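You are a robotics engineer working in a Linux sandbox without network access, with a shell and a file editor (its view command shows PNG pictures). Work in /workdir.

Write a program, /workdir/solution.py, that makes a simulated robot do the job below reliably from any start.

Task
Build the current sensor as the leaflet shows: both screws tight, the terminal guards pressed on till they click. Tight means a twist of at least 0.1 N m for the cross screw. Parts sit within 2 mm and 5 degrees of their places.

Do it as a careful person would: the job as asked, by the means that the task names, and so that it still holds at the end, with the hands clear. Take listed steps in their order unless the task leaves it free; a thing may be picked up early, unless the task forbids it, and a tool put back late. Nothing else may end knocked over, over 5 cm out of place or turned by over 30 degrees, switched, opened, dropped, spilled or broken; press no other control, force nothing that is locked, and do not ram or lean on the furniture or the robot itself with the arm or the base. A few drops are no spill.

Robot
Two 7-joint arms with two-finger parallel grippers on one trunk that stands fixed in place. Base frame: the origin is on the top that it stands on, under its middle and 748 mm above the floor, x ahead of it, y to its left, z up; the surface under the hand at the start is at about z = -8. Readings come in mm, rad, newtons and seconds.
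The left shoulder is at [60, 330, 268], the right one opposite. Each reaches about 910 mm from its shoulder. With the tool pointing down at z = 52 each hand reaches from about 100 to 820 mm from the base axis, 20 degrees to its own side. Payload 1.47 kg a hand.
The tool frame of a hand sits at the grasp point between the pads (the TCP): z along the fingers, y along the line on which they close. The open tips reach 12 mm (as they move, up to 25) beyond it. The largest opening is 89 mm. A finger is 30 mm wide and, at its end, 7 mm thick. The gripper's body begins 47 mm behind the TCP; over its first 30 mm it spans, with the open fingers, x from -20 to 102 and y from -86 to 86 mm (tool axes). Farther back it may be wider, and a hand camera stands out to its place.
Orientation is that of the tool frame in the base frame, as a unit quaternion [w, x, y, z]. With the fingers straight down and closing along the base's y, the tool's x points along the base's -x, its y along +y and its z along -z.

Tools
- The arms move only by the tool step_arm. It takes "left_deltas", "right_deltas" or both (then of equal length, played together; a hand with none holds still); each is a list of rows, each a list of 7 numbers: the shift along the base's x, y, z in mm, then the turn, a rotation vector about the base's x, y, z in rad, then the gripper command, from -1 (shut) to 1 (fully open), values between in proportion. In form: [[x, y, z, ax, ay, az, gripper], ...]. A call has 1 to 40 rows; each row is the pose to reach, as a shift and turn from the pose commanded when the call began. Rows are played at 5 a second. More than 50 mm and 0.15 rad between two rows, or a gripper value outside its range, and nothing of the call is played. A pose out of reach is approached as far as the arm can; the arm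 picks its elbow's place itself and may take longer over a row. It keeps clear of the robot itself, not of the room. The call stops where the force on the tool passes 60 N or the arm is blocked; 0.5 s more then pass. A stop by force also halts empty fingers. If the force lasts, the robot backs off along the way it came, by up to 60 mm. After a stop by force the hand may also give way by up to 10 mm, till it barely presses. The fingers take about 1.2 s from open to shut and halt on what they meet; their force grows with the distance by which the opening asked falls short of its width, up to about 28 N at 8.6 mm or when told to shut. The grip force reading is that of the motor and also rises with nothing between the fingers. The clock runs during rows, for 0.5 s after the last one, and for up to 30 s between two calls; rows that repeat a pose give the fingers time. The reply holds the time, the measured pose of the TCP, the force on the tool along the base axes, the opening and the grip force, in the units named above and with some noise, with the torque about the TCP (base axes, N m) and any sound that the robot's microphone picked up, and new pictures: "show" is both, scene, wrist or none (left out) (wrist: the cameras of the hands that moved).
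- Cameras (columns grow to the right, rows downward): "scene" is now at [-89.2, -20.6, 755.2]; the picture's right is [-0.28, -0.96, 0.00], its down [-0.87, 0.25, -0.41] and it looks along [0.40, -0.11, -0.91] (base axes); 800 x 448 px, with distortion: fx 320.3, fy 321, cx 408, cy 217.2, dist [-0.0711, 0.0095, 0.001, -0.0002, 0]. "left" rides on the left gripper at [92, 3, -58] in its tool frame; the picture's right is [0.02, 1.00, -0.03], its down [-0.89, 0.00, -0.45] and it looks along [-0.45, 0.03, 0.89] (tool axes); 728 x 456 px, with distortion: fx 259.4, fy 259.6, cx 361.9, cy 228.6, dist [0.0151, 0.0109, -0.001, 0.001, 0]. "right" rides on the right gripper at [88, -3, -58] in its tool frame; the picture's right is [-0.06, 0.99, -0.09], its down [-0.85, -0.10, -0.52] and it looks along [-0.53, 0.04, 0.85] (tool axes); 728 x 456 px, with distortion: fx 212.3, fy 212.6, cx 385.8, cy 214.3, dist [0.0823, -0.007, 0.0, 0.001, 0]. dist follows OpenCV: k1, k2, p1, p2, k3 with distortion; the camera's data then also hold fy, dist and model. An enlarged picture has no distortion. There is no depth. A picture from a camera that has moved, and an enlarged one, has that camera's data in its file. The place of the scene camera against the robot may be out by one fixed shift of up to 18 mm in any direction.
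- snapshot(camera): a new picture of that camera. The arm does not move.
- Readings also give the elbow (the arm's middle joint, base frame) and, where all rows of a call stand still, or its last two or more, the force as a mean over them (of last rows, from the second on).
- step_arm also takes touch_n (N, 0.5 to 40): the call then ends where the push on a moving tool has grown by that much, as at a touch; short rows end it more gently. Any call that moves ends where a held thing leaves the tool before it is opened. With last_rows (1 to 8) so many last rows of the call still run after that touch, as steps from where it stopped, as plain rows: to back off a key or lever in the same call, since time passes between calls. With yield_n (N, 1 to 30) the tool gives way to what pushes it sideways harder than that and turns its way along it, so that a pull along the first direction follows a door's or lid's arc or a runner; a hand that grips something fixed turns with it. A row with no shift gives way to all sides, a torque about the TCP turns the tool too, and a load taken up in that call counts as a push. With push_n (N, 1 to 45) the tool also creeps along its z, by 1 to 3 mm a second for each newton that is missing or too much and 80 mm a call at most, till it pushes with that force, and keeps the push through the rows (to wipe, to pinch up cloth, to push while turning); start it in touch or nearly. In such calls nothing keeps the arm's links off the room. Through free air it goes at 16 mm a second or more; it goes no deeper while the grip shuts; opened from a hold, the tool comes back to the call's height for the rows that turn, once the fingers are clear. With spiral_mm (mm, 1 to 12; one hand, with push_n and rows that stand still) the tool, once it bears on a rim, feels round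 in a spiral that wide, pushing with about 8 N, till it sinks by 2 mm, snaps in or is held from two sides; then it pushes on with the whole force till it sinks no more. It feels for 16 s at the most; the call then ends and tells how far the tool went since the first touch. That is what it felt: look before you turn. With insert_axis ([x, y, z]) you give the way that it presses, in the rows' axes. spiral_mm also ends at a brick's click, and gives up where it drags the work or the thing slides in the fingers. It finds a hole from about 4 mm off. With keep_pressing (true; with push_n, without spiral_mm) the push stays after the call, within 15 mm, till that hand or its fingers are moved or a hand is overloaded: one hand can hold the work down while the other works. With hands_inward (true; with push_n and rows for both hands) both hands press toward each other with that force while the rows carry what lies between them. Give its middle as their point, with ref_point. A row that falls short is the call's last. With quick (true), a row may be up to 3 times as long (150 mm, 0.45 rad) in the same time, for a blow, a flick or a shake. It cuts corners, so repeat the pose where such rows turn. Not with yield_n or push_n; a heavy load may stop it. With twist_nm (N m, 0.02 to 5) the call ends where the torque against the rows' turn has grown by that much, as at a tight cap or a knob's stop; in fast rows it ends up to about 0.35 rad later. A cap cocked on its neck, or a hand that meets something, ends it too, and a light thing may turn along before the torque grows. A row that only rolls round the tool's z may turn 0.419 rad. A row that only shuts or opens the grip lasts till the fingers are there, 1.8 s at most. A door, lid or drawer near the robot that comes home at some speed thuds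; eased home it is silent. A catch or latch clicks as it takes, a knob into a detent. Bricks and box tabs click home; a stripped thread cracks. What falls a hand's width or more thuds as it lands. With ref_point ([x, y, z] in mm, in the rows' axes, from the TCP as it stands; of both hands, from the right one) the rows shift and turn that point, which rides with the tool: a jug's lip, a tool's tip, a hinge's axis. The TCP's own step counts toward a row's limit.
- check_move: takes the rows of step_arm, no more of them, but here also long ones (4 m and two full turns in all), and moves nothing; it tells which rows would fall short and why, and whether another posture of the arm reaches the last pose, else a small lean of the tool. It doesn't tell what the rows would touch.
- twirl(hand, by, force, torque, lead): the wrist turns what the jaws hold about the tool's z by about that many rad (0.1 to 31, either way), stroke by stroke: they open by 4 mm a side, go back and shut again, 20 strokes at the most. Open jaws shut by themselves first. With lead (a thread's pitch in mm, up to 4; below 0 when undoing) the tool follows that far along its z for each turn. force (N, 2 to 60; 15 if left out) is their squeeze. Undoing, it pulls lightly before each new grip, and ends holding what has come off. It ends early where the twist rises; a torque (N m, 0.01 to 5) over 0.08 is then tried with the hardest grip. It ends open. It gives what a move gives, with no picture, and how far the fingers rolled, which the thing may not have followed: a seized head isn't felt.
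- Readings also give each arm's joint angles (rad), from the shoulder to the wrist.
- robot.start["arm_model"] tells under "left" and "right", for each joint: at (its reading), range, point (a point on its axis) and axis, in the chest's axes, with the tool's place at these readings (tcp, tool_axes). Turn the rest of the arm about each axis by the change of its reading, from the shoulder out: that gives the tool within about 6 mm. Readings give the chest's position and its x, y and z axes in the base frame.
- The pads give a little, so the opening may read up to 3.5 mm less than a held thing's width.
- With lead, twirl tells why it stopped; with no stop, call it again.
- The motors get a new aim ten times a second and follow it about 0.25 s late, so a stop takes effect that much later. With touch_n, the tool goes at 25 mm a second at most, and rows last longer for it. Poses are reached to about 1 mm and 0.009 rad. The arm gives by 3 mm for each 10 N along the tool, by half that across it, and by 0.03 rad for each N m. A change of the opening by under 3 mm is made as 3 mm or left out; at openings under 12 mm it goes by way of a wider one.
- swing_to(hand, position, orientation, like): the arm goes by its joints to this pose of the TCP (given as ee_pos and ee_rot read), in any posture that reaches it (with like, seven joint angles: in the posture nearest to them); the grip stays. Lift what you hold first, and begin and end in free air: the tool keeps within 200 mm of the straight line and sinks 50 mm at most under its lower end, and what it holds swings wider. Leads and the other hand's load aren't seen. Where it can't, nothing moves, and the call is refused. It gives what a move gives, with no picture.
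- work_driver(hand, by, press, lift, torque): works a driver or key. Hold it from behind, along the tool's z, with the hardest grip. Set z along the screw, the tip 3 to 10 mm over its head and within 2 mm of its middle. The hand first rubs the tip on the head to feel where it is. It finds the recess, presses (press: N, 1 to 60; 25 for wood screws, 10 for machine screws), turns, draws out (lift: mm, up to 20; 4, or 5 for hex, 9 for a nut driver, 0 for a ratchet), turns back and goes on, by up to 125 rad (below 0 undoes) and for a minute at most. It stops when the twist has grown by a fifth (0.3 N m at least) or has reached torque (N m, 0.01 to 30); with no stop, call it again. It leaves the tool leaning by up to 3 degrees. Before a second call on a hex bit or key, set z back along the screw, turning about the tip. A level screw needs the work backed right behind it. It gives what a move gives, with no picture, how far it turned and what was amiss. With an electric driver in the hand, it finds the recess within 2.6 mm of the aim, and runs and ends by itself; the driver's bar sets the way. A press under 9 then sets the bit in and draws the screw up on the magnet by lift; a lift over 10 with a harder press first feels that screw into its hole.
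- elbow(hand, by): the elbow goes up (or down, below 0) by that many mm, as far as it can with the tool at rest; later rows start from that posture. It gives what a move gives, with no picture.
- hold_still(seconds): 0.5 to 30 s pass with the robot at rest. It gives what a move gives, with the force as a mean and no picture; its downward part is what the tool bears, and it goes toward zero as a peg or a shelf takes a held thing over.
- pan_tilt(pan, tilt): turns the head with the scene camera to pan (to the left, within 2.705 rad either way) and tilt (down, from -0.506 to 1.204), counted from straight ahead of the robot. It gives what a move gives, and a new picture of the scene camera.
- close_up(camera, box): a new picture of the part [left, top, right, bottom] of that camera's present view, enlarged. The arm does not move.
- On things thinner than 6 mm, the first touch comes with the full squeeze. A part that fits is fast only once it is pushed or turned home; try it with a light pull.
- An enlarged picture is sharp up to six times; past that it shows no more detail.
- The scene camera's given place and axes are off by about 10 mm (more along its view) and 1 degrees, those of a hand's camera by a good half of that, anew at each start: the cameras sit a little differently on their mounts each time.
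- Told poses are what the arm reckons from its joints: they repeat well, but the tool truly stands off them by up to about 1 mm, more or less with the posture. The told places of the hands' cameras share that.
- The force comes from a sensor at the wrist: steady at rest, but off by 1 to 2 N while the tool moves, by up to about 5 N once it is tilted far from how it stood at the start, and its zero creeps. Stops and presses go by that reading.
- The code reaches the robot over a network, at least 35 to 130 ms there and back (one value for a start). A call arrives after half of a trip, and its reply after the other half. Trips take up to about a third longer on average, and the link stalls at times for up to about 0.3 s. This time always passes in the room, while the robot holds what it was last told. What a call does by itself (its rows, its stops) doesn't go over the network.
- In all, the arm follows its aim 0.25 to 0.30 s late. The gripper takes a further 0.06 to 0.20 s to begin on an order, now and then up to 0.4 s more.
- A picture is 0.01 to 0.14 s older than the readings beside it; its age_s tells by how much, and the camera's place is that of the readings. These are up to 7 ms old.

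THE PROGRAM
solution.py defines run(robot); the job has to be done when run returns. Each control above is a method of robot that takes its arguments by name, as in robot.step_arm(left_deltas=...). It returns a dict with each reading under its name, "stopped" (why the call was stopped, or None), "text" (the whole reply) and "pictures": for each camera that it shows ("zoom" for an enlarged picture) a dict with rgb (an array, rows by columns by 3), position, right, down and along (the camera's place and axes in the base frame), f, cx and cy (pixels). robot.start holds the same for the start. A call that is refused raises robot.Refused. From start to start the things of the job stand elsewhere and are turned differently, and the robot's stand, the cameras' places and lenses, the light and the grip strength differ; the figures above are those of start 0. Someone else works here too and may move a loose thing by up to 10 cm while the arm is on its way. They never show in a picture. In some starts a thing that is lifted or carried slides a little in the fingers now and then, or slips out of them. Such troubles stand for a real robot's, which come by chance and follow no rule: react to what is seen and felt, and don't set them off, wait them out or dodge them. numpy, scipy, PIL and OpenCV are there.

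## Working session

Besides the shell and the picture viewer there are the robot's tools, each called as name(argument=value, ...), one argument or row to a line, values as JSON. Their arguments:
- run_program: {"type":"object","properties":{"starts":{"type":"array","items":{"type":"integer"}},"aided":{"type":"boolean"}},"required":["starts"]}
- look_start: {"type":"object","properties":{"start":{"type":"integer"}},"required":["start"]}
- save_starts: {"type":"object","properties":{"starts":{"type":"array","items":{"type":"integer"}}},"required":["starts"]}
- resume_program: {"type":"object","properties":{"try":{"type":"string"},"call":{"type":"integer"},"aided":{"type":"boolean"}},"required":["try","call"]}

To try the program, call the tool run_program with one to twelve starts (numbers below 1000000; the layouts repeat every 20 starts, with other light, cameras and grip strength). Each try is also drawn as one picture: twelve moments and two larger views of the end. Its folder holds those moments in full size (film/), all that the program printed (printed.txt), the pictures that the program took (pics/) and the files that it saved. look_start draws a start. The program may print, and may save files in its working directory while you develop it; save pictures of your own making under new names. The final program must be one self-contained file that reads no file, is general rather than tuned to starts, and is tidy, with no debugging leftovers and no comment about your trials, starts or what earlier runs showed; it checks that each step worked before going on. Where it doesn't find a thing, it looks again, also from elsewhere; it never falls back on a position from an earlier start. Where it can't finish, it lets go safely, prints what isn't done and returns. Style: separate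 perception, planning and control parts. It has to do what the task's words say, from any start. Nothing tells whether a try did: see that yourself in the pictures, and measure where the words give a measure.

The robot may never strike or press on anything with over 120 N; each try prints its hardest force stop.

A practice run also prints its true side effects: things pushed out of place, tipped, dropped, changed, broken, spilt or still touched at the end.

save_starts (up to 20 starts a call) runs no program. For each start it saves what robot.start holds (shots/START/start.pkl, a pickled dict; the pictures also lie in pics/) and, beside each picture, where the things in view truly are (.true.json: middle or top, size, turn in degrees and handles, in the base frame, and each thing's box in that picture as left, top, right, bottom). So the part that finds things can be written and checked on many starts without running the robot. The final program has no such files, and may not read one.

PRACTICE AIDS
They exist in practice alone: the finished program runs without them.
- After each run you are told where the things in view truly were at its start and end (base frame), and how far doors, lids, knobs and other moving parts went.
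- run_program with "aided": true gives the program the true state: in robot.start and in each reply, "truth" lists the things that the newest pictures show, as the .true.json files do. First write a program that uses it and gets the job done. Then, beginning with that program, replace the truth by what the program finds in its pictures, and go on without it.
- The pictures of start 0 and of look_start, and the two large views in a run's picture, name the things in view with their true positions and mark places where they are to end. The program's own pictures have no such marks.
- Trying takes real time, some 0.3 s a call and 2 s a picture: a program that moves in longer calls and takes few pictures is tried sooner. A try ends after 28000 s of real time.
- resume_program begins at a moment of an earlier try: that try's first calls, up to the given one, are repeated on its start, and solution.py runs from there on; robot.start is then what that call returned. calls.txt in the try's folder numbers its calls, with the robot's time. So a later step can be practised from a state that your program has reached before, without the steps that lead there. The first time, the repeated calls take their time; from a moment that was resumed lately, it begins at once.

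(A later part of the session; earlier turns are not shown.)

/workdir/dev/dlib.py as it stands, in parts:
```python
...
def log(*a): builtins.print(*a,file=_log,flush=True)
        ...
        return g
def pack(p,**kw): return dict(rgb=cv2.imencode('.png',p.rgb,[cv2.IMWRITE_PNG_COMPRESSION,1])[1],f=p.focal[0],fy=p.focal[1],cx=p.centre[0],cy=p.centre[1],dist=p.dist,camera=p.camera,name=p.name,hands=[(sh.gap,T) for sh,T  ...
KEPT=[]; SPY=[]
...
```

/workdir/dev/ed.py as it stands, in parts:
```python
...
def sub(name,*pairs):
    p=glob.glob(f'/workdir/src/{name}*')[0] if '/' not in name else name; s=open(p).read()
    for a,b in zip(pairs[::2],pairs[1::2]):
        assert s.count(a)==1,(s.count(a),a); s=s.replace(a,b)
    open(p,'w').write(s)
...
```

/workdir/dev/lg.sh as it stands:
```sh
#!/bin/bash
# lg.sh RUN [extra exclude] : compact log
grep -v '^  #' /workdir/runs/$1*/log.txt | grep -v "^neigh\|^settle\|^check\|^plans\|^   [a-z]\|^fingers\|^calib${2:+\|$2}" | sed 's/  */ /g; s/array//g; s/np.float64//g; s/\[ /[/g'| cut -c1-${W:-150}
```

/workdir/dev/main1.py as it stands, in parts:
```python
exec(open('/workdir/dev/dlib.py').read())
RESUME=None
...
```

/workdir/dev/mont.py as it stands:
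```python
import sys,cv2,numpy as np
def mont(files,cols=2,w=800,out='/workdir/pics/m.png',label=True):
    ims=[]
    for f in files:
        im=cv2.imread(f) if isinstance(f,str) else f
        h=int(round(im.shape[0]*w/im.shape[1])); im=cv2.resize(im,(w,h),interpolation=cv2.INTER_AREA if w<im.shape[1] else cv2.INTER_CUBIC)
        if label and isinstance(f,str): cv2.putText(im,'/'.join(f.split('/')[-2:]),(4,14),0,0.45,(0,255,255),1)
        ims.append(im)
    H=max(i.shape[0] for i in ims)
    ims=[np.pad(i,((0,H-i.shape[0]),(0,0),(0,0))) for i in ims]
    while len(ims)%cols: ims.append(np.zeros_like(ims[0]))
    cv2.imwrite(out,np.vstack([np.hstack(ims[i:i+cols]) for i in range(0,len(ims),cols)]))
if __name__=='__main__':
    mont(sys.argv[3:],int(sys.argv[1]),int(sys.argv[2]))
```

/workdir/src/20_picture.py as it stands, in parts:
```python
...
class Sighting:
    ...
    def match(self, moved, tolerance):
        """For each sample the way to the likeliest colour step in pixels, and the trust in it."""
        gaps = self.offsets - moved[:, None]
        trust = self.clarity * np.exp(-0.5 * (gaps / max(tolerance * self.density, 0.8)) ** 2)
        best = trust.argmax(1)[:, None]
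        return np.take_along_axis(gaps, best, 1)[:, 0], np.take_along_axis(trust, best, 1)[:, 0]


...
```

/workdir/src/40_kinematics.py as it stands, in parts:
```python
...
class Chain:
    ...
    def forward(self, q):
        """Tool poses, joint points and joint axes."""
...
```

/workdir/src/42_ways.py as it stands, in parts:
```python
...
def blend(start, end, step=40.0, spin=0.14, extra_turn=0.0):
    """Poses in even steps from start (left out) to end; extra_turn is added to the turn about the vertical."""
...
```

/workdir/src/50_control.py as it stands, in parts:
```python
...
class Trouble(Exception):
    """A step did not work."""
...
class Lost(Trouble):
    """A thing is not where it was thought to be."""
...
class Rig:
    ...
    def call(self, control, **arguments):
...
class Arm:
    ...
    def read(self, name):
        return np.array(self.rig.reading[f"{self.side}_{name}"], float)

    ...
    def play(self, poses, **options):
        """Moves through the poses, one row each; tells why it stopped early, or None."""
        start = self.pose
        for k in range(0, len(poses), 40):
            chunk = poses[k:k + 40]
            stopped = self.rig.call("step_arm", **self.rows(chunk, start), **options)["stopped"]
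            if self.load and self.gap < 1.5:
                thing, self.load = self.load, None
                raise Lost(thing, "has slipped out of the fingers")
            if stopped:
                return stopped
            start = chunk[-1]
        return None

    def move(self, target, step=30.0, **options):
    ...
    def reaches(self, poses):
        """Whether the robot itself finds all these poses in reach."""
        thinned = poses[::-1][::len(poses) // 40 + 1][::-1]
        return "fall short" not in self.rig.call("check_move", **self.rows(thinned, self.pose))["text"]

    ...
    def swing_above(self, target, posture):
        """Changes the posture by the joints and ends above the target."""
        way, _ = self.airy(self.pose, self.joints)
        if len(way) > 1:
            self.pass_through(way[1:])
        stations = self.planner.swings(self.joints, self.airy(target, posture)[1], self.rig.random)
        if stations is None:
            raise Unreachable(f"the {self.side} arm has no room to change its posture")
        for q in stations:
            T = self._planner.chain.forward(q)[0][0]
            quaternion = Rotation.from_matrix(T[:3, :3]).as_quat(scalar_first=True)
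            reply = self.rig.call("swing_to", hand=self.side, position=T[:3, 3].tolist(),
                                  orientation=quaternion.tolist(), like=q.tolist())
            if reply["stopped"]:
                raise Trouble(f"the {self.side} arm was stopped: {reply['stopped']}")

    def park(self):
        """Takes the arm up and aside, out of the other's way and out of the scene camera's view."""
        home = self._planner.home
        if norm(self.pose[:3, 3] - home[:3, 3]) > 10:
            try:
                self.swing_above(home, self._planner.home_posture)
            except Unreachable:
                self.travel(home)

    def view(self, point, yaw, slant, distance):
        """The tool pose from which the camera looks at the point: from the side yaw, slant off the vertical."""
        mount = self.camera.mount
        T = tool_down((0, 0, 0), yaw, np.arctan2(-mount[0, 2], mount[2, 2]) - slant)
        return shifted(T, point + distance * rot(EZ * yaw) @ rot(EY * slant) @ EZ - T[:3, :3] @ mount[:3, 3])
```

```bash
cd /workdir && grep -n '#33[89]\|#3[4-8][0-9] ' runs/027_start109/log.txt | sed 's/  */ /g' | cut -c1-330 | grep -v close_up | head -50
```

```text
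481: #339 t332.0 step_arm right_deltas=2x[ 0. 0. 0. 0. 0. 0. -0.32] -> [316.2, 65.1, 109.8] F[-0.6, 0.2, 0.0] M[-0.01, -0.1, -0.01] g30.0 
482: #340 check_move right_deltas=26x[-307. 126. -83. -0.03 -0.01 2.99 -0.32] right hand would fall short: row 22, 23, 24, 25, 26 (row 22: the arm would meet the other arm; short by 7.0 mm and 0.052 rad; no clear posture reaches the last pose from here; it does with the tool tu
483: #341 check_move right_deltas=27x[-307. 126. -83. -0.03 -0.01 2.99 -0.32] right hand would fall short: row 24, 25, 26, 27 (row 24: the arm would meet the other arm; short by 8.0 mm and 0.017 rad; no clear posture reaches the last pose from here; it does with the tool turned
484: #342 t333.6 step_arm right_deltas=2x[ 0. 0. 50. 0. 0. 0. -0.32] -> [316.7, 65.2, 160.3] F[-0.4, 0.3, -0.2] M[-0.04, -0.06, -0.02] g30.0 
485: #343 t336.0 swing_to hand=right position=[ 505.61 -213.83 353.64] like=[ 0.7 -0.34 -0.19 2.18 -0.69 1.08 -1.43] -> [505.6, -212.2, 353.7] F[-0.6, 0.1, 0.1] M[0.01, -0.07, 0.01] g30.0 [ 0.66 -0.34 -0.15 2.18 -0.68 1.07 -1.43] 
486: #344 t339.2 swing_to hand=right position=[ 7.12 191.19 268.31] like=[ 1.11 0.2 0.63 1.72 -0.15 1.27 -2.85] -> [7.8, 191.0, 268.3] F[-0.8, 0.2, 0.0] M[-0.02, -0.11, -0.01] g30.0 [ 1.09 0.2 0.65 1.72 -0.15 1.27 -2.85] 
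487: #345 check_move right_deltas=7x[ 1. 0. -242. 0. -0. -0. -0.32] right hand would fall short: row 2, 3, 4, 5, 6, 7 (row 2: the arm would meet the other arm; short by 34.0 mm and 0.0 rad; no clear posture reaches the last pose from here; it does with the tool turned
488: #346 t342.1 step_arm right_deltas=7x[ 0. 0. 175. 0. 0. 0. -0.32] -> [7.5, 191.1, 443.4] F[-0.6, 0.3, -0.2] M[-0.03, -0.09, -0.01] g30.0 
489: #347 t343.7 swing_to hand=right position=[ 7.12 191.19 268.31] like=[ 0.86 0.25 0.93 1.72 -0.24 1.28 -2.79] -> [7.0, 190.9, 268.7] F[-0.8, 0.2, 0.1] M[-0.01, -0.14, -0.01] g30.0 [ 0.85 0.25 0.94 1.73 -0.24 1.28 -2.79] 
490: #348 check_move right_deltas=7x[ 2. 0. -242. -0. 0. -0. -0.32] right hand would fall short: row 2, 3, 4, 5, 6, 7 (row 2: the arm would meet the other arm; short by 34.0 mm and 0.0 rad; no clear posture reaches the last pose from here; it does with the tool turned
491: #349 t345.8 step_arm right_deltas=7x[ 0. 0. 175. 0. 0. 0. -0.32] -> [6.7, 191.4, 443.3] F[-0.1, 0.3, -0.1] M[-0.03, -0.03, -0.02] g30.0 
492: #350 t347.4 swing_to hand=right position=[ 7.12 191.19 268.31] like=[ 1.29 0.18 0.44 1.72 -0.1 1.26 -2.88] -> [6.2, 190.7, 268.2] F[-0.7, 0.1, 0.3] M[0.01, -0.12, -0.01] g30.0 [ 1.25 0.18 0.47 1.72 -0.11 1.27 -2.88] 
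493: #351 check_move right_deltas=7x[ 3. 0. -242. 0. -0. 0. -0.32] right hand would fall short: row 2, 3, 4, 5, 6, 7 (row 2: the arm would meet the other arm; short by 34.0 mm and 0.0 rad; no clear posture reaches the last pose from here; it does with the tool turned
497: #352 t350.1 step_arm right_deltas=7x[ 0. 0. 175. 0. 0. 0. -0.32] -> [6.4, 190.7, 443.5] F[-0.7, 0.0, 0.0] M[0.01, -0.12, -0.01] g30.0 
498: #353 t352.5 swing_to hand=right position=[399.09 -70.55 627.94] like=[ 1.12 -0.41 -0.17 1.55 -0.49 1.38 -1.41] -> [399.1, -70.5, 627.9] F[-0.6, 0.2, -0.1] M[0.01, -0.1, -0.06] g30.0 [ 1.07 -0.41 -0.14 1.55 -0.46 1.38 -1.42] 
499: #354 t355.3 swing_to hand=right position=[ 310. -410. 320.] like=[ 0.91 -1.13 -0.65 2.35 -0.6 1.79 0.46] -> [309.8, -410.3, 319.9] F[-0.4, 0.2, 0.1] M[-0.01, -0.06, -0.02] g30.0 [ 0.85 -1.09 -0.63 2.36 -0.56 1.75 0.41] 
500: #355 t356.7 step_arm left_deltas=2x[ 0. 0. 0. 0. 0. 0. -0.32] -> [309.9, 410.0, 320.3] F[0.1, -0.1, -0.2] M[0.02, 0.02, 0.01] g30.4 
501: #356 t359.9 swing_to hand=left position=[464.09 225.2 619.2 ] like=[ 0.93 -0.92 -0.32 2.39 1.17 -0.13 -0.03] -> [463.4, 224.8, 618.9] F[-0.4, 0.8, 0.0] M[-0.09, 0.12, -0.09] g30.4 [ 0.93 -0.92 -0.32 2.4 1.12 -0.12 0.02] 
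502: #357 t362.5 swing_to hand=left position=[197.95 370.23 268.56] like=[ 0.83 -0.86 -0.5 2.52 2.77 -1.42 -0.09] -> [197.5, 370.0, 268.1] F[0.0, 0.3, -0.7] M[-0.05, 0.01, 0.0] g30.4 [ 0.8 -0.85 -0.48 2.52 2.78 -1.41 -0.11] 
503: #358 check_move left_deltas=7x[ 0. 0. -241. -0. 0. 0. -0.32] every row is in reach
504: #359 t364.2 step_arm left_deltas=5x[ 0. 0. -175. -0. 0. 0. -0.32] -> [197.5, 369.9, 93.8] F[0.2, 0.2, -0.9] M[-0.03, 0.02, 0.01] g30.4 
505: #360 t365.0 step_arm left_deltas=1x[ 0. 0. 0. 0. 0. 0. -0.32] -> [197.7, 370.1, 93.8] F[0.2, 0.2, -0.5] M[-0.02, 0.03, 0.0] g30.4 
509: #362 check_move left_deltas=4x[ 1. -1. -67. -0. 0. 0. -0.32] every row is in reach
510: #363 t367.0 step_arm left_deltas=3x[ 1. -1. -32. -0. 0. 0. -0.32] -> [198.8, 369.2, 61.6] F[0.1, -0.1, -0.2] M[0.02, 0.01, 0.0] g30.4 
511: #364 t367.8 step_arm left_deltas=1x[ 0. 0. 0. 0. 0. 0. -0.32] -> [198.8, 369.2, 61.6] F[0.0, -0.1, -0.2] M[0.0, 0.01, 0.0] g30.4 
515: #366 t369.3 step_arm left_deltas=1x[ -0. -0. -18. -0. 0. 0. -0.32] touch_n=5.0 -> [199.2, 368.8, 43.6] F[0.3, 0.1, -0.3] M[0.0, 0.04, -0.01] g30.4 
516: #367 t370.3 step_arm left_deltas=1x[ -1. 0. -10. -0. 0. 0. -0.32] touch_n=5.0 -> [197.9, 369.1, 33.7] F[0.0, 0.1, -0.6] M[-0.01, 0.01, 0.0] g30.4 
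517: #368 t371.1 step_arm left_deltas=1x[ 1. -0. -4. -0. 0. 0. -0.32] touch_n=5.0 -> [199.0, 369.0, 29.5] F[0.0, 0.2, -0.5] M[-0.04, -0.01, 0.01] g30.4 
518: #369 t371.9 step_arm left_deltas=1x[-1. 0. -2. -0. 0. 0. -0.32] touch_n=5.0 -> [197.7, 369.5, 27.4] F[-0.2, 0.3, -0.3] M[-0.06, -0.03, 0.0] g30.4 
520: #370 t373.3 step_arm left_deltas=2x[ 0. 0. 0. 0. 0. 0. -1.] -> [197.8, 369.5, 27.5] F[-0.1, 0.3, -0.2] M[-0.06, -0.04, 0.0] g20.0 
521: #371 t374.5 step_arm left_deltas=3x[-0. -0. 30. 0. 0. 0. -1.] -> [197.2, 369.4, 57.6] F[0.1, -0.1, -0.2] M[0.01, 0.02, -0.01] g20.0 
522: #372 t377.0 step_arm left_deltas=7x[ 0. 0. 175. 0. 0. 0. -1.] -> [197.7, 368.6, 232.7] F[-0.2, -0.1, -0.6] M[0.01, -0.03, 0.0] g20.0 
523: #373 swing_to hand=left position=[499.01 238.24 370.37] like=[ 0.57 -0.66 -0.18 2.65 1.31 -0.05 -0.01] REFUSED it found no way there; nothing moved
524: #374 t378.9 step_arm left_deltas=6x[ 0. 0. 150. 0. 0. 0. -1.] -> [198.1, 368.7, 383.5] F[0.1, -0.3, -0.6] M[0.04, 0.01, 0.0] g20.0 
525: #375 swing_to hand=left position=[338.01 626.39 624.24] like=[ 0.56 -0.77 -0.92 2.59 -0.01 -1.38 -0.7 ] REFUSED it found no way there; nothing moved
526: #376 swing_to hand=left position=[635.25 202.91 382.96] like=[ 0.4 -0.13 -0.08 2.14 1.55 0.06 -0.4 ] REFUSED it found no way there; nothing moved
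528: #377 swing_to hand=left position=[445.82 549. 263.68] like=[ 0.1 -0.49 -0.36 2.72 1.3 -0.25 -0.53] REFUSED it found no way there; nothing moved
529: #378 swing_to hand=left position=[523.68 439.2 275.49] like=[ 0.7 -0.38 -0.59 2.58 1.34 -0.43 -0.49] REFUSED it found no way there; nothing moved
530: #379 t382.6 swing_to hand=left position=[440.06 413.2 206.27] like=[ 0.37 -0.66 -0.7 2.76 2.6 0.1 -0.13] -> [440.0, 413.0, 206.2] F[-0.3, 0.4, 0.2] M[-0.11, 0.09, -0.02] g20.0 [ 0.36 -0.66 -0.69 2.77 2.59 0.11 -0.11] 
531: #380 swing_to hand=left position=[340. 420. 106.55] like=[ 0.19 -0.46 -0.54 2.81 -0.34 0.76 -0.06] REFUSED it found no way there; nothing moved
533: #381 swing_to hand=left position=[340. 420. 106.55] like=[ 0.19 -0.46 -0.55 2.81 -0.34 0.76 0.73] REFUSED it found no way there; nothing moved
534: #382 swing_to hand=left position=[340. 420. 106.55] like=[ 0.19 -0.46 -0.55 2.81 -0.34 0.76 0.73] REFUSED it found no way there; nothing moved
535: #383 swing_to hand=left position=[340. 420. 106.55] like=[ 0.17 -0.46 -0.52 2.81 -0.32 0.76 0.72] REFUSED it found no way there; nothing moved
537: #384 swing_to hand=left position=[339.99 420.01 106.55] like=[ 0.27 -0.48 -0.63 2.81 -0.4 0.78 -0.79] REFUSED it found no way there; nothing moved
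538: #385 swing_to hand=left position=[340. 420. 106.55] like=[ 0.21 -0.47 -0.56 2.81 -0.35 0.77 -0.83] REFUSED it found no way there; nothing moved
539: #386 swing_to hand=left position=[340. 420. 106.55] like=[ 0.17 -0.46 -0.53 2.81 -0.33 0.76 -0.85] REFUSED it found no way there; nothing moved
541: #387 swing_to hand=left position=[340. 420. 106.55] like=[ 0.19 -0.46 -0.54 2.81 -0.34 0.76 1.52] REFUSED it found no way there; nothing moved
542: #388 swing_to hand=left position=[340. 420. 106.55] like=[ 0.09 -0.44 -0.43 2.81 -0.26 0.75 1.46] REFUSED it found no way there; nothing moved
543: #389 swing_to hand=left position=[340. 420. 106.55] like=[ 0.03 -0.43 -0.37 2.82 -0.22 0.74 1.43] REFUSED it found no way there; nothing moved
```

```bash
cd /workdir && W=200 dev/lg.sh 027_start114 '^base\|^crept\|^at grasp\|^seated' | head -40
```

```text
===== core call 51 real 57
survey 
look core 0.78 [430.62 344.91 -0.86] [-1.89 -1.31 0.16] 0
TROUBLE Trouble('the left arm was stopped: stopped (left hand): the held thing left the tool; the commanded pose is now the measured one') ['fit_part', 'put_in', 'insert', 'travel', 'swing_above'] cal
TROUBLE Lost('the core has slipped out of the fingers') ['free_hands', 'lay_down', 'travel', 'pass_through', 'play'] call 91
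===== core call 91 real 93
survey 
look core 0.93 [196.46 62.54 -0.86] [0.24 -0.29 0.17] 0
held 0.94 [-0.2 0.33 -0.2 ] [-0. -2. 5.] at [-0.12 0.33 36.31]
held 0.93 [-0.19 -0.15 -0.17] [1. -1. -4.] at [-0.31 0.18 36.14]
held 0.87 [0.15 0.17 0.23] [-0. -2. 3.] at [-0.16 0.35 36.37]
===== core call 151 real 147
look core 0.9 [125.98 176.7 -0.92] [1.35 -0.69 -0.03] 0
TROUBLE Lost('the core has slipped out of the fingers') ['fit_part', 'put_in', 'insert', 'travel', 'pass_through', 'play'] call 168
===== core call 168 real 158
survey 
make way bar [467.62 205.05 5.16] 1.1053522115785077
look bar 0.88 [463.37 203.67 6.58] [-3.98 -1.53 3.26] 10
laid down bar [340. 360. -0.99] [0.18 0.18 -0.75]
make way core [196.39 101.12 7.95] 1.671613773233988
look core 0.84 [186.09 97.95 7.04] [0.51 0.22 -0.86] 90
TROUBLE Lost('the core has slipped out of the fingers') ['fit_part', 'fetch', 'make_way', 'lay_down', 'travel', 'pass_through', 'play'] call 231
===== core call 231 real 221
survey 
look core 0.91 [199.36 139.2 -0.93] [0.73 -0.89 0.04] 0
TROUBLE Lost('the core has slipped out of the fingers') ['fit_part', 'fetch', 'take', 'move', 'play'] call 270
===== core call 270 real 257
survey 
look core 0.92 [198.04 142.63 -0.93] [0.48 -0.87 -0.05] 0
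held 0.82 [-0.07 0.11 -0.14] [0. -5. -0.] at [-0.35 0.11 36.19]
slid? 0.6280687491811486 0.6513636841679102
held 0.63 [-0.09 -0.07 -0.11] [0. -2. -3.] at [-0.45 0.04 36.08]
slid? 0.5871463891207708 0.6051479317390227
held 0.59 [-0.16 -0.01 -0.16] [0. -4. 0.] at [-0.6 0.03 35.92]
===== core call 330 real 311
make way core [458.63 266.13 6.75] 2.1077475397892527
look core 0.85 [457.32 276.47 7.13] [-0.92 -0.97 0.47] 90
TROUBLE Lost('the core has slipped out of the fingers') ['fit_part', 'fetch', 'make_way', 'lay_down', 'travel', 'pass_through', 'play'] call 350
===== core call 350 real 328
survey 
```

```bash
cd /workdir && python3 - <<'E'
import re
L=open('runs/027_start114/log.txt').read().split('\n')
def show(a,b):
    for l in L:
        m=re.match(r'  #(\d+) ',l)
        if m and a<=int(m[1])<=b and 'close_up' not in l: print(re.sub(' +',' ',l)[:330])
    print()
show(83,91); show(163,168); show(226,231); show(267,270); show(345,350); show(566,574)
E
```

```text
 #83 t97.2 step_arm left_deltas=1x[-0. -1. -9. -0. 0. -0. -0.44] touch_n=5.0 -> [430.6, 344.5, 41.5] F[-0.1, -0.5, -0.1] M[0.08, -0.02, 0.01] g25.2 
 #84 t97.9 step_arm left_deltas=1x[ 0. 0. -4. -0. -0. -0. -0.44] touch_n=5.0 -> [430.8, 344.6, 38.1] F[0.0, -0.3, 0.1] M[0.05, -0.01, 0.0] g25.2 
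 #85 t98.7 step_arm left_deltas=1x[-0. 0. -3. -0. 0. -0. -0.44] touch_n=5.0 -> [431.0, 344.0, 34.9] F[0.1, -0.4, 0.0] M[0.07, 0.02, 0.0] g25.2 
 #86 t100.3 step_arm left_deltas=2x[ 0. 0. 0. 0. 0. 0. -1.] -> [431.1, 343.9, 34.8] F[0.2, -0.4, 0.0] M[0.06, 0.03, 0.0] g15.2 
 #87 t101.5 step_arm left_deltas=3x[-0. -0. 30. 0. 0. 0. -1.] -> [430.8, 344.0, 65.5] F[-0.1, -0.1, -0.5] M[0.03, -0.02, 0.0] g15.2 
 #88 t103.0 step_arm left_deltas=3x[ 0. 0. 75. 0. 0. 0. -1.] -> [430.8, 344.2, 140.3] F[-0.1, -0.3, -0.5] M[0.05, -0.01, 0.0] g15.2 
 #89 t104.6 swing_to hand=left position=[344.94 -49.12 168.22] like=[ 1.19 0.08 -0.27 2.12 0.03 0.93 -0.6 ] -> [457.5, 258.3, 190.2] F[0.1, -2.2, 0.1] M[0.26, 0.04, 0.01] g0.0 [ 1.25 -0.34 -1.01 2.33 -0.34 1.02 0.33] heard: thud | stopped (left hand): the held thing left the tool; the commanded pose is now the measured one heard
 #90 check_move left_deltas=8x[-118. 62. -155. -0.01 0. 0.12 -1. ] every row is in reach
 #91 t106.8 step_arm left_deltas=7x[-118. 62. -125. -0.01 0. 0.12 -1. ] -> [340.1, 327.7, 64.5] F[0.2, -0.2, 0.0] M[0.04, 0.02, 0.0] g0.0 

 #163 t164.9 step_arm right_deltas=1x[-0. -0. -5. 0. 0. -0. -0.44] touch_n=5.0 -> [125.9, 177.3, 37.6] F[0.2, -0.2, 0.3] M[0.05, 0.05, -0.02] g25.2 
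 #164 t165.6 step_arm right_deltas=1x[ 0. -0. -2. 0. 0. -0. -0.44] touch_n=5.0 -> [126.1, 177.6, 35.7] F[0.4, -0.3, 0.3] M[0.05, 0.07, -0.01] g25.2 
 #165 t167.0 step_arm right_deltas=2x[ 0. 0. 0. 0. 0. 0. -1.] -> [126.1, 177.6, 35.7] F[0.4, -0.3, 0.4] M[0.06, 0.09, 0.0] g15.2 
 #166 t168.4 step_arm right_deltas=4x[-0. 0. 30. 0. 0. 0. -1.] -> [125.9, 176.6, 65.9] F[0.0, -0.2, -0.3] M[0.03, 0.0, 0.0] g15.2 
 #167 check_move right_deltas=12x[ 215. -183. -17. 0. 0. 0.52 -1. ] every row is in reach
 #168 t170.2 step_arm right_deltas=10x[ 215. -183. 28. 0. 0. 0.52 -1. ] -> [253.6, 68.7, 88.6] F[0.3, -0.2, 0.3] M[0.03, 0.04, 0.0] g0.0 stopped in row 6 (right hand): the held thing left the tool; the commanded pose is now the measured one

 #226 t224.7 step_arm left_deltas=1x[-2. -1. -4. 0. 0. -0. -0.14] touch_n=5.0 -> [211.2, 105.7, 33.5] F[-0.2, 0.2, 0.3] M[-0.05, -0.1, 0.04] g38.0 
 #227 t225.5 step_arm left_deltas=1x[-1. -0. -1. 0. 0. -0. -0.14] touch_n=5.0 -> [210.6, 105.8, 32.6] F[-0.3, -0.1, 0.3] M[0.0, -0.1, 0.02] g38.0 
 #228 t226.9 step_arm left_deltas=2x[ 0. 0. 0. 0. 0. 0. -1.] -> [210.6, 105.9, 32.6] F[-0.4, 0.0, 0.7] M[-0.01, -0.12, 0.02] g28.4 
 #229 t228.1 step_arm left_deltas=3x[14. 4. 26. 0. 0. 0. -1.] -> [224.8, 109.8, 58.6] F[-0.3, 0.0, -0.1] M[-0.01, -0.11, 0.03] g28.4 
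 #230 check_move left_deltas=31x[ 0. 30. -35. -2.36 -0.37 -2.36 -1. ] every row is in reach
 #231 t235.4 step_arm left_deltas=30x[ 0. 30. -5. -2.36 -0.37 -2.36 -1. ] -> [224.6, 139.4, 53.5] F[-0.6, 0.2, 0.4] M[-0.1, -0.18, 0.08] g0.0 stopped in row 30 (left hand): the held thing left the tool; the commanded pose is now the measured one

 #267 t263.8 step_arm right_deltas=1x[ 0. -0. -5. 0. 0. -0. -0.44] touch_n=5.0 -> [199.0, 140.1, 37.6] F[0.3, 0.0, 0.4] M[0.01, 0.05, -0.02] g24.8 
 #268 t264.6 step_arm right_deltas=1x[ 0. -1. -2. 0. 0. -0. -0.44] touch_n=5.0 -> [199.0, 138.9, 35.5] F[0.2, -0.2, 0.2] M[0.04, 0.04, -0.02] g24.8 
 #269 t266.2 step_arm right_deltas=2x[ 0. 0. 0. 0. 0. 0. -1.] -> [199.0, 138.9, 35.6] F[0.4, 0.0, 0.5] M[0.03, 0.04, -0.02] g15.2 
 #270 t267.6 step_arm right_deltas=3x[-0. 0. 30. 0. 0. 0. -1.] -> [198.8, 139.2, 65.3] F[0.5, -0.2, 0.1] M[0.05, 0.08, -0.01] g0.0 stopped in row 3 (right hand): the held thing left the tool; the commanded pose is now the measured one

 #345 t333.8 step_arm left_deltas=1x[ 0. 1. -4. -0. -0.01 0. -0.14] touch_n=5.0 -> [458.3, 249.3, 34.1] F[-0.2, -0.2, 0.2] M[-0.01, -0.03, -0.01] g38.0 
 #346 t334.5 step_arm left_deltas=1x[ 0. 1. -1. -0. 0. 0. -0.14] touch_n=5.0 -> [458.0, 249.4, 33.1] F[0.0, -0.3, 0.3] M[0.0, -0.01, 0.01] g38.0 
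 #347 t335.9 step_arm left_deltas=2x[ 0. 0. 0. 0. 0. 0. -1.] -> [458.1, 249.3, 33.1] F[0.1, -0.4, 0.5] M[0.01, 0.01, 0.01] g28.0 
 #348 t337.1 step_arm left_deltas=3x[ 0. -15. 26. 0. 0. 0. -1.] -> [457.9, 234.9, 59.2] F[-0.1, -0.6, -0.4] M[0.05, -0.01, 0.0] g28.0 
 #349 check_move left_deltas=28x[-58. 60. -35. 0.03 -2.21 2.19 -1. ] every row is in reach
 #350 t342.4 step_arm left_deltas=27x[-58. 60. -5. 0.03 -2.21 2.19 -1. ] -> [410.5, 284.2, 71.1] F[-0.1, -0.6, 0.2] M[0.03, 0.02, 0.03] g0.0 stopped in row 22 (left hand): the held thing left the tool; the commanded pose is now the measured one

 #566 t507.4 step_arm left_deltas=1x[ 9. 0. -16. 0. 0. -0. -0.44] touch_n=5.0 -> [367.2, 297.4, 54.2] F[-0.4, -0.4, 0.6] M[0.08, 0.01, 0.02] g24.8 
 #567 t508.6 step_arm left_deltas=1x[ 5. 1. -10. 0. 0. -0. -0.44] touch_n=5.0 -> [372.8, 298.8, 43.4] F[-0.3, -0.8, 0.9] M[0.11, 0.05, 0.05] g24.8 
 #568 t509.4 step_arm left_deltas=1x[ 1. -1. -2. 0. 0. -0. -0.44] touch_n=5.0 -> [373.2, 298.0, 41.5] F[-0.3, -0.5, 0.5] M[0.08, 0.02, 0.01] g24.8 
 #569 t510.2 step_arm left_deltas=1x[ 2. 0. -2. 0. 0. -0. -0.44] touch_n=5.0 -> [375.7, 297.7, 39.6] F[-0.5, -0.6, 0.7] M[0.1, 0.01, 0.04] g24.8 
 #570 t511.8 step_arm left_deltas=2x[ 0. 0. 0. 0. 0. 0. -1.] -> [375.7, 297.7, 39.5] F[-0.4, -0.7, 0.7] M[0.09, 0.02, 0.03] g15.2 
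 #571 t513.0 step_arm left_deltas=3x[-14. -0. 26. 0. 0. 0. -1.] -> [361.2, 297.5, 65.6] F[-0.4, -0.6, 0.0] M[0.1, 0.01, 0.02] g15.2 
 #572 swing_to hand=left position=[400. 294.62 104.2 ] like=[ 1.15 0.33 -0.55 2.33 -0.69 1.32 2.6 ] REFUSED it found no way there; nothing moved
 #573 swing_to hand=left position=[400. 294.62 104.2 ] like=[ 1.23 0.34 -0.63 2.33 -0.67 1.3 2.58] REFUSED it found no way there; nothing moved
 #574 swing_to hand=left position=[400. 294.62 104.2 ] like=[ 0.88 0.29 -0.27 2.32 -0.76 1.38 2.66] REFUSED it found no way there; nothing moved
```

```bash
cd /workdir && cat dev/ed.py dev/show.py dev/olib.py; ls runs/027_start114 | head -30; du -sh runs/027_start114; df -h /workdir | tail -1; free -m
```

```text
import glob
def sub(name,*pairs):
    p=glob.glob(f'/workdir/src/{name}*')[0] if '/' not in name else name; s=open(p).read()
    for a,b in zip(pairs[::2],pairs[1::2]):
        assert s.count(a)==1,(s.count(a),a); s=s.replace(a,b)
    open(p,'w').write(s)
def cut(name,a,b,new=''):
    p=glob.glob(f'/workdir/src/{name}*')[0] if '/' not in name else name; s=open(p).read()
    i=s.index(a); j=s.index(b,i+1) if b else len(s); open(p,'w').write(s[:i]+new+s[j:])
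# show.py RUN label [indices] : overlays of kept pictures
exec(open('/workdir/dev/olib.py').read())
run=glob.glob(f'/workdir/runs/{sys.argv[1]}*')[0]; D=pickle.load(open(f'{run}/kept.pkl','rb'))
st=sorted(glob.glob(f'{run}/state_*')); scale=float(os.environ.get('S',0)) or pickle.load(open(st[0],'rb'))['scale']
D=[d for d in D if d['label'] in sys.argv[2].split(',')]; print(len(D),[(i,d['n']) for i,d in enumerate(D)] if len(sys.argv)<4 else '')
if len(sys.argv)>3:
    D=[D[int(i)] for i in sys.argv[3].split(',')]; ims=[]
    for d in D:
        p=unpack(d); sh=next((k.shape for k in KINDS if k.name==d.get('kind')),base_shape()).scaled(d.get('scale',scale))
        im=draw(p,[(sh,d['fit'])]+[(globals()[n+'_shape']().scaled(scale),T) for n,T in d.get('more',[])] if 'fit' in d and not os.environ.get('RAW') else [],2,float(os.environ.get('G',0.8))); cv2.putText(im,f"{d['label']} #{d['n']}",(8,30),0,1,(0,255,255),2); ims.append(im)
    n=len(ims); cols=1 if n==1 else 2 if n<=4 else 3; mont(ims,cols,{1:1100,2:760,3:600}[cols])
import pickle,os,sys,glob,time
sys.path.insert(0,'/workdir/dev')
for f in sorted(glob.glob('/workdir/src/[0-9]*.py')): exec(compile(open(f).read(),f,'exec'))
from mont import mont
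np.set_printoptions(precision=2,suppress=True,linewidth=200)
def campose(p): 
    U,_,V=np.linalg.svd(np.stack([p['right'],p['down'],p['along']],1)); return pose(p['position'],U@V)
def load(run):
    S=pickle.load(open(glob.glob(f'/workdir/runs/{run}*/shots.pkl')[0],'rb')); out=[]
    for p in S:
        q=Picture(p,campose(p),p['cam']); q.d=p; q.told=q.camera.copy(); q.label=p['name']; out.append(q)
    return out
def ortho(p,T,hx,hy,res=4,grid=10,gamma=1):
    xs=np.arange(-hx*res,hx*res+1)/res; ys=-np.arange(-hy*res,hy*res+1)/res
    G=np.stack([*np.meshgrid(xs,ys),np.zeros((len(ys),len(xs)))],-1)
    im=p.colours(apply(T,G))[:,:,::-1]; im=(255*(im/255.)**gamma).astype(np.uint8).copy()
    if grid:
        o=im.copy()
        for v in range(-int(hx//grid)*grid,int(hx)+1,grid):
            u=int((v+hx)*res); cv2.line(o,(u,0),(u,im.shape[0]),(0,255,255),1)
        for v in range(-int(hy//grid)*grid,int(hy)+1,grid):
            u=int((hy-v)*res); cv2.line(o,(0,u),(im.shape[1],u),(0,255,255),1)
        im=cv2.addWeighted(im,0.75,o,0.25,0)
        for v in range(-int(hx//grid)*grid,int(hx)+1,grid): cv2.putText(im,str(v),(int((v+hx)*res)-8,10),0,0.33,(0,0,255),1)
        for v in range(-int(hy//grid)*grid,int(hy)+1,grid): cv2.putText(im,str(v),(0,int((hy-v)*res)+3),0,0.33,(0,0,255),1)
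    return im
def draw(p,items,up=2,gamma=1,screens=()):
    im=cv2.resize((255*(p.rgb[:,:,::-1]/255.)**gamma).astype(np.uint8),None,fx=up,fy=up,interpolation=cv2.INTER_CUBIC)
    for k,(sh,T) in enumerate(items):
        P,_=visible_edges(p,sh,T,screens)
        for u in p.project(apply(T,P)): cv2.circle(im,tuple(np.round(((u+0.5)*up-0.5)*16).astype(int)),20,[(0,0,255),(0,255,255),(255,0,255),(255,255,0)][k%4],-1,cv2.LINE_AA,4)
    return im
def unpack(d):
    p=Picture(dict(d,rgb=cv2.imdecode(d['rgb'],1)),d['camera'].copy(),d['name']); p.screens=[(hand_shape(g),T) for g,T in d['hands']]; p.d=d; return p
log=print
calls.txt
film
film.png
kept.pkl
log.txt
pics
printed.txt
solution.py
state_151.pkl
state_168.pkl
state_231.pkl
state_270.pkl
state_330.pkl
state_350.pkl
state_387.pkl
state_423.pkl
state_459.pkl
state_495.pkl
state_51.pkl
state_531.pkl
state_91.pkl
272M	runs/027_start114
/dev/vda        252G  3.2G   79G   4% /
               total        used        free      shared  buff/cache   available
Mem:            3984         345        3278          13         588        3638
Swap:              0           0           0
```

```bash
cd /workdir/dev && python3 - <<'E'
from ed import *
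sub('/workdir/dev/dlib.py',"def pack(p,**kw): return dict(rgb=cv2.imencode('.png',p.rgb,[cv2.IMWRITE_PNG_COMPRESSION,1])[1],",
"""def stash(p):
    os.makedirs('kept',exist_ok=True); path=os.path.abspath(f'kept/{len(KEPT)}.jpg'); cv2.imwrite(path,p.rgb[:,:,::-1],[cv2.IMWRITE_JPEG_QUALITY,97,cv2.IMWRITE_JPEG_SAMPLING_FACTOR,cv2.IMWRITE_JPEG_SAMPLING_FACTOR_444]); return path
def pack(p,**kw): return dict(rgb=stash(p),""")
sub('/workdir/dev/olib.py',"rgb=cv2.imdecode(d['rgb'],1))","rgb=cv2.imread(d['rgb'])[:,:,::-1].copy() if isinstance(d['rgb'],str) else cv2.imdecode(d['rgb'],1))")
sub('50_',"""            if self.load and self.gap < 1.5:
                thing, self.load = self.load, None
                raise Lost(thing, "has slipped out of the fingers")
            if stopped:
                return stopped
            start = chunk[-1]
        return None
""","""            self.check_load(stopped)
            if stopped:
                return stopped
            start = chunk[-1]
        return None

    def check_load(self, stopped):
        if self.load and (self.gap < 1.5 or "left the tool" in (stopped or "")):
            thing, self.load = self.load, None
            thing.pose = self.pose @ self.load_pose
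            raise Lost(thing, "has slipped out of the fingers")
""","""        for q in stations:
            T = self._planner.chain.forward(q)[0][0]
            quaternion = Rotation.from_matrix(T[:3, :3]).as_quat(scalar_first=True)
            reply = self.rig.call("swing_to", hand=self.side, position=T[:3, 3].tolist(),
                                  orientation=quaternion.tolist(), like=q.tolist())
            if reply["stopped"]:
                raise Trouble(f"the {self.side} arm was stopped: {reply['stopped']}")
""","""        for q in stations:
            self.swing(q)

    def swing(self, posture):
        \"\"\"Goes to a posture by the joints; where that is refused, leads the tool along the same way.\"\"\"
        count = int(np.abs(posture - self.joints).max() / 0.1) + 2
        way = self._planner.chain.forward(np.linspace(self.joints, posture, count))[0]
        quaternion = Rotation.from_matrix(way[-1, :3, :3]).as_quat(scalar_first=True)
        try:
            stopped = self.rig.call("swing_to", hand=self.side, position=way[-1, :3, 3].tolist(),
                                    orientation=quaternion.tolist(), like=posture.tolist())["stopped"]
        except Unreachable:
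            way = [T for a, b in zip([self.pose, *way[1:]], way[1:]) for T in blend(a, b)]
            if not self.reaches(way):
                raise
            stopped = self.play(way)
            log('swing by rows', posture, self.joints)  # DEV
        self.check_load(stopped)
        if stopped:
            raise Trouble(f"the {self.side} arm was stopped: {stopped}")
""")
E
cd .. && rm -rf runs/00[1-3]_* runs/01[0-9]_*/pics runs/02*/pics; python3 -c "exec(open('dev/olib.py').read())"
```

```text
(no output)
```

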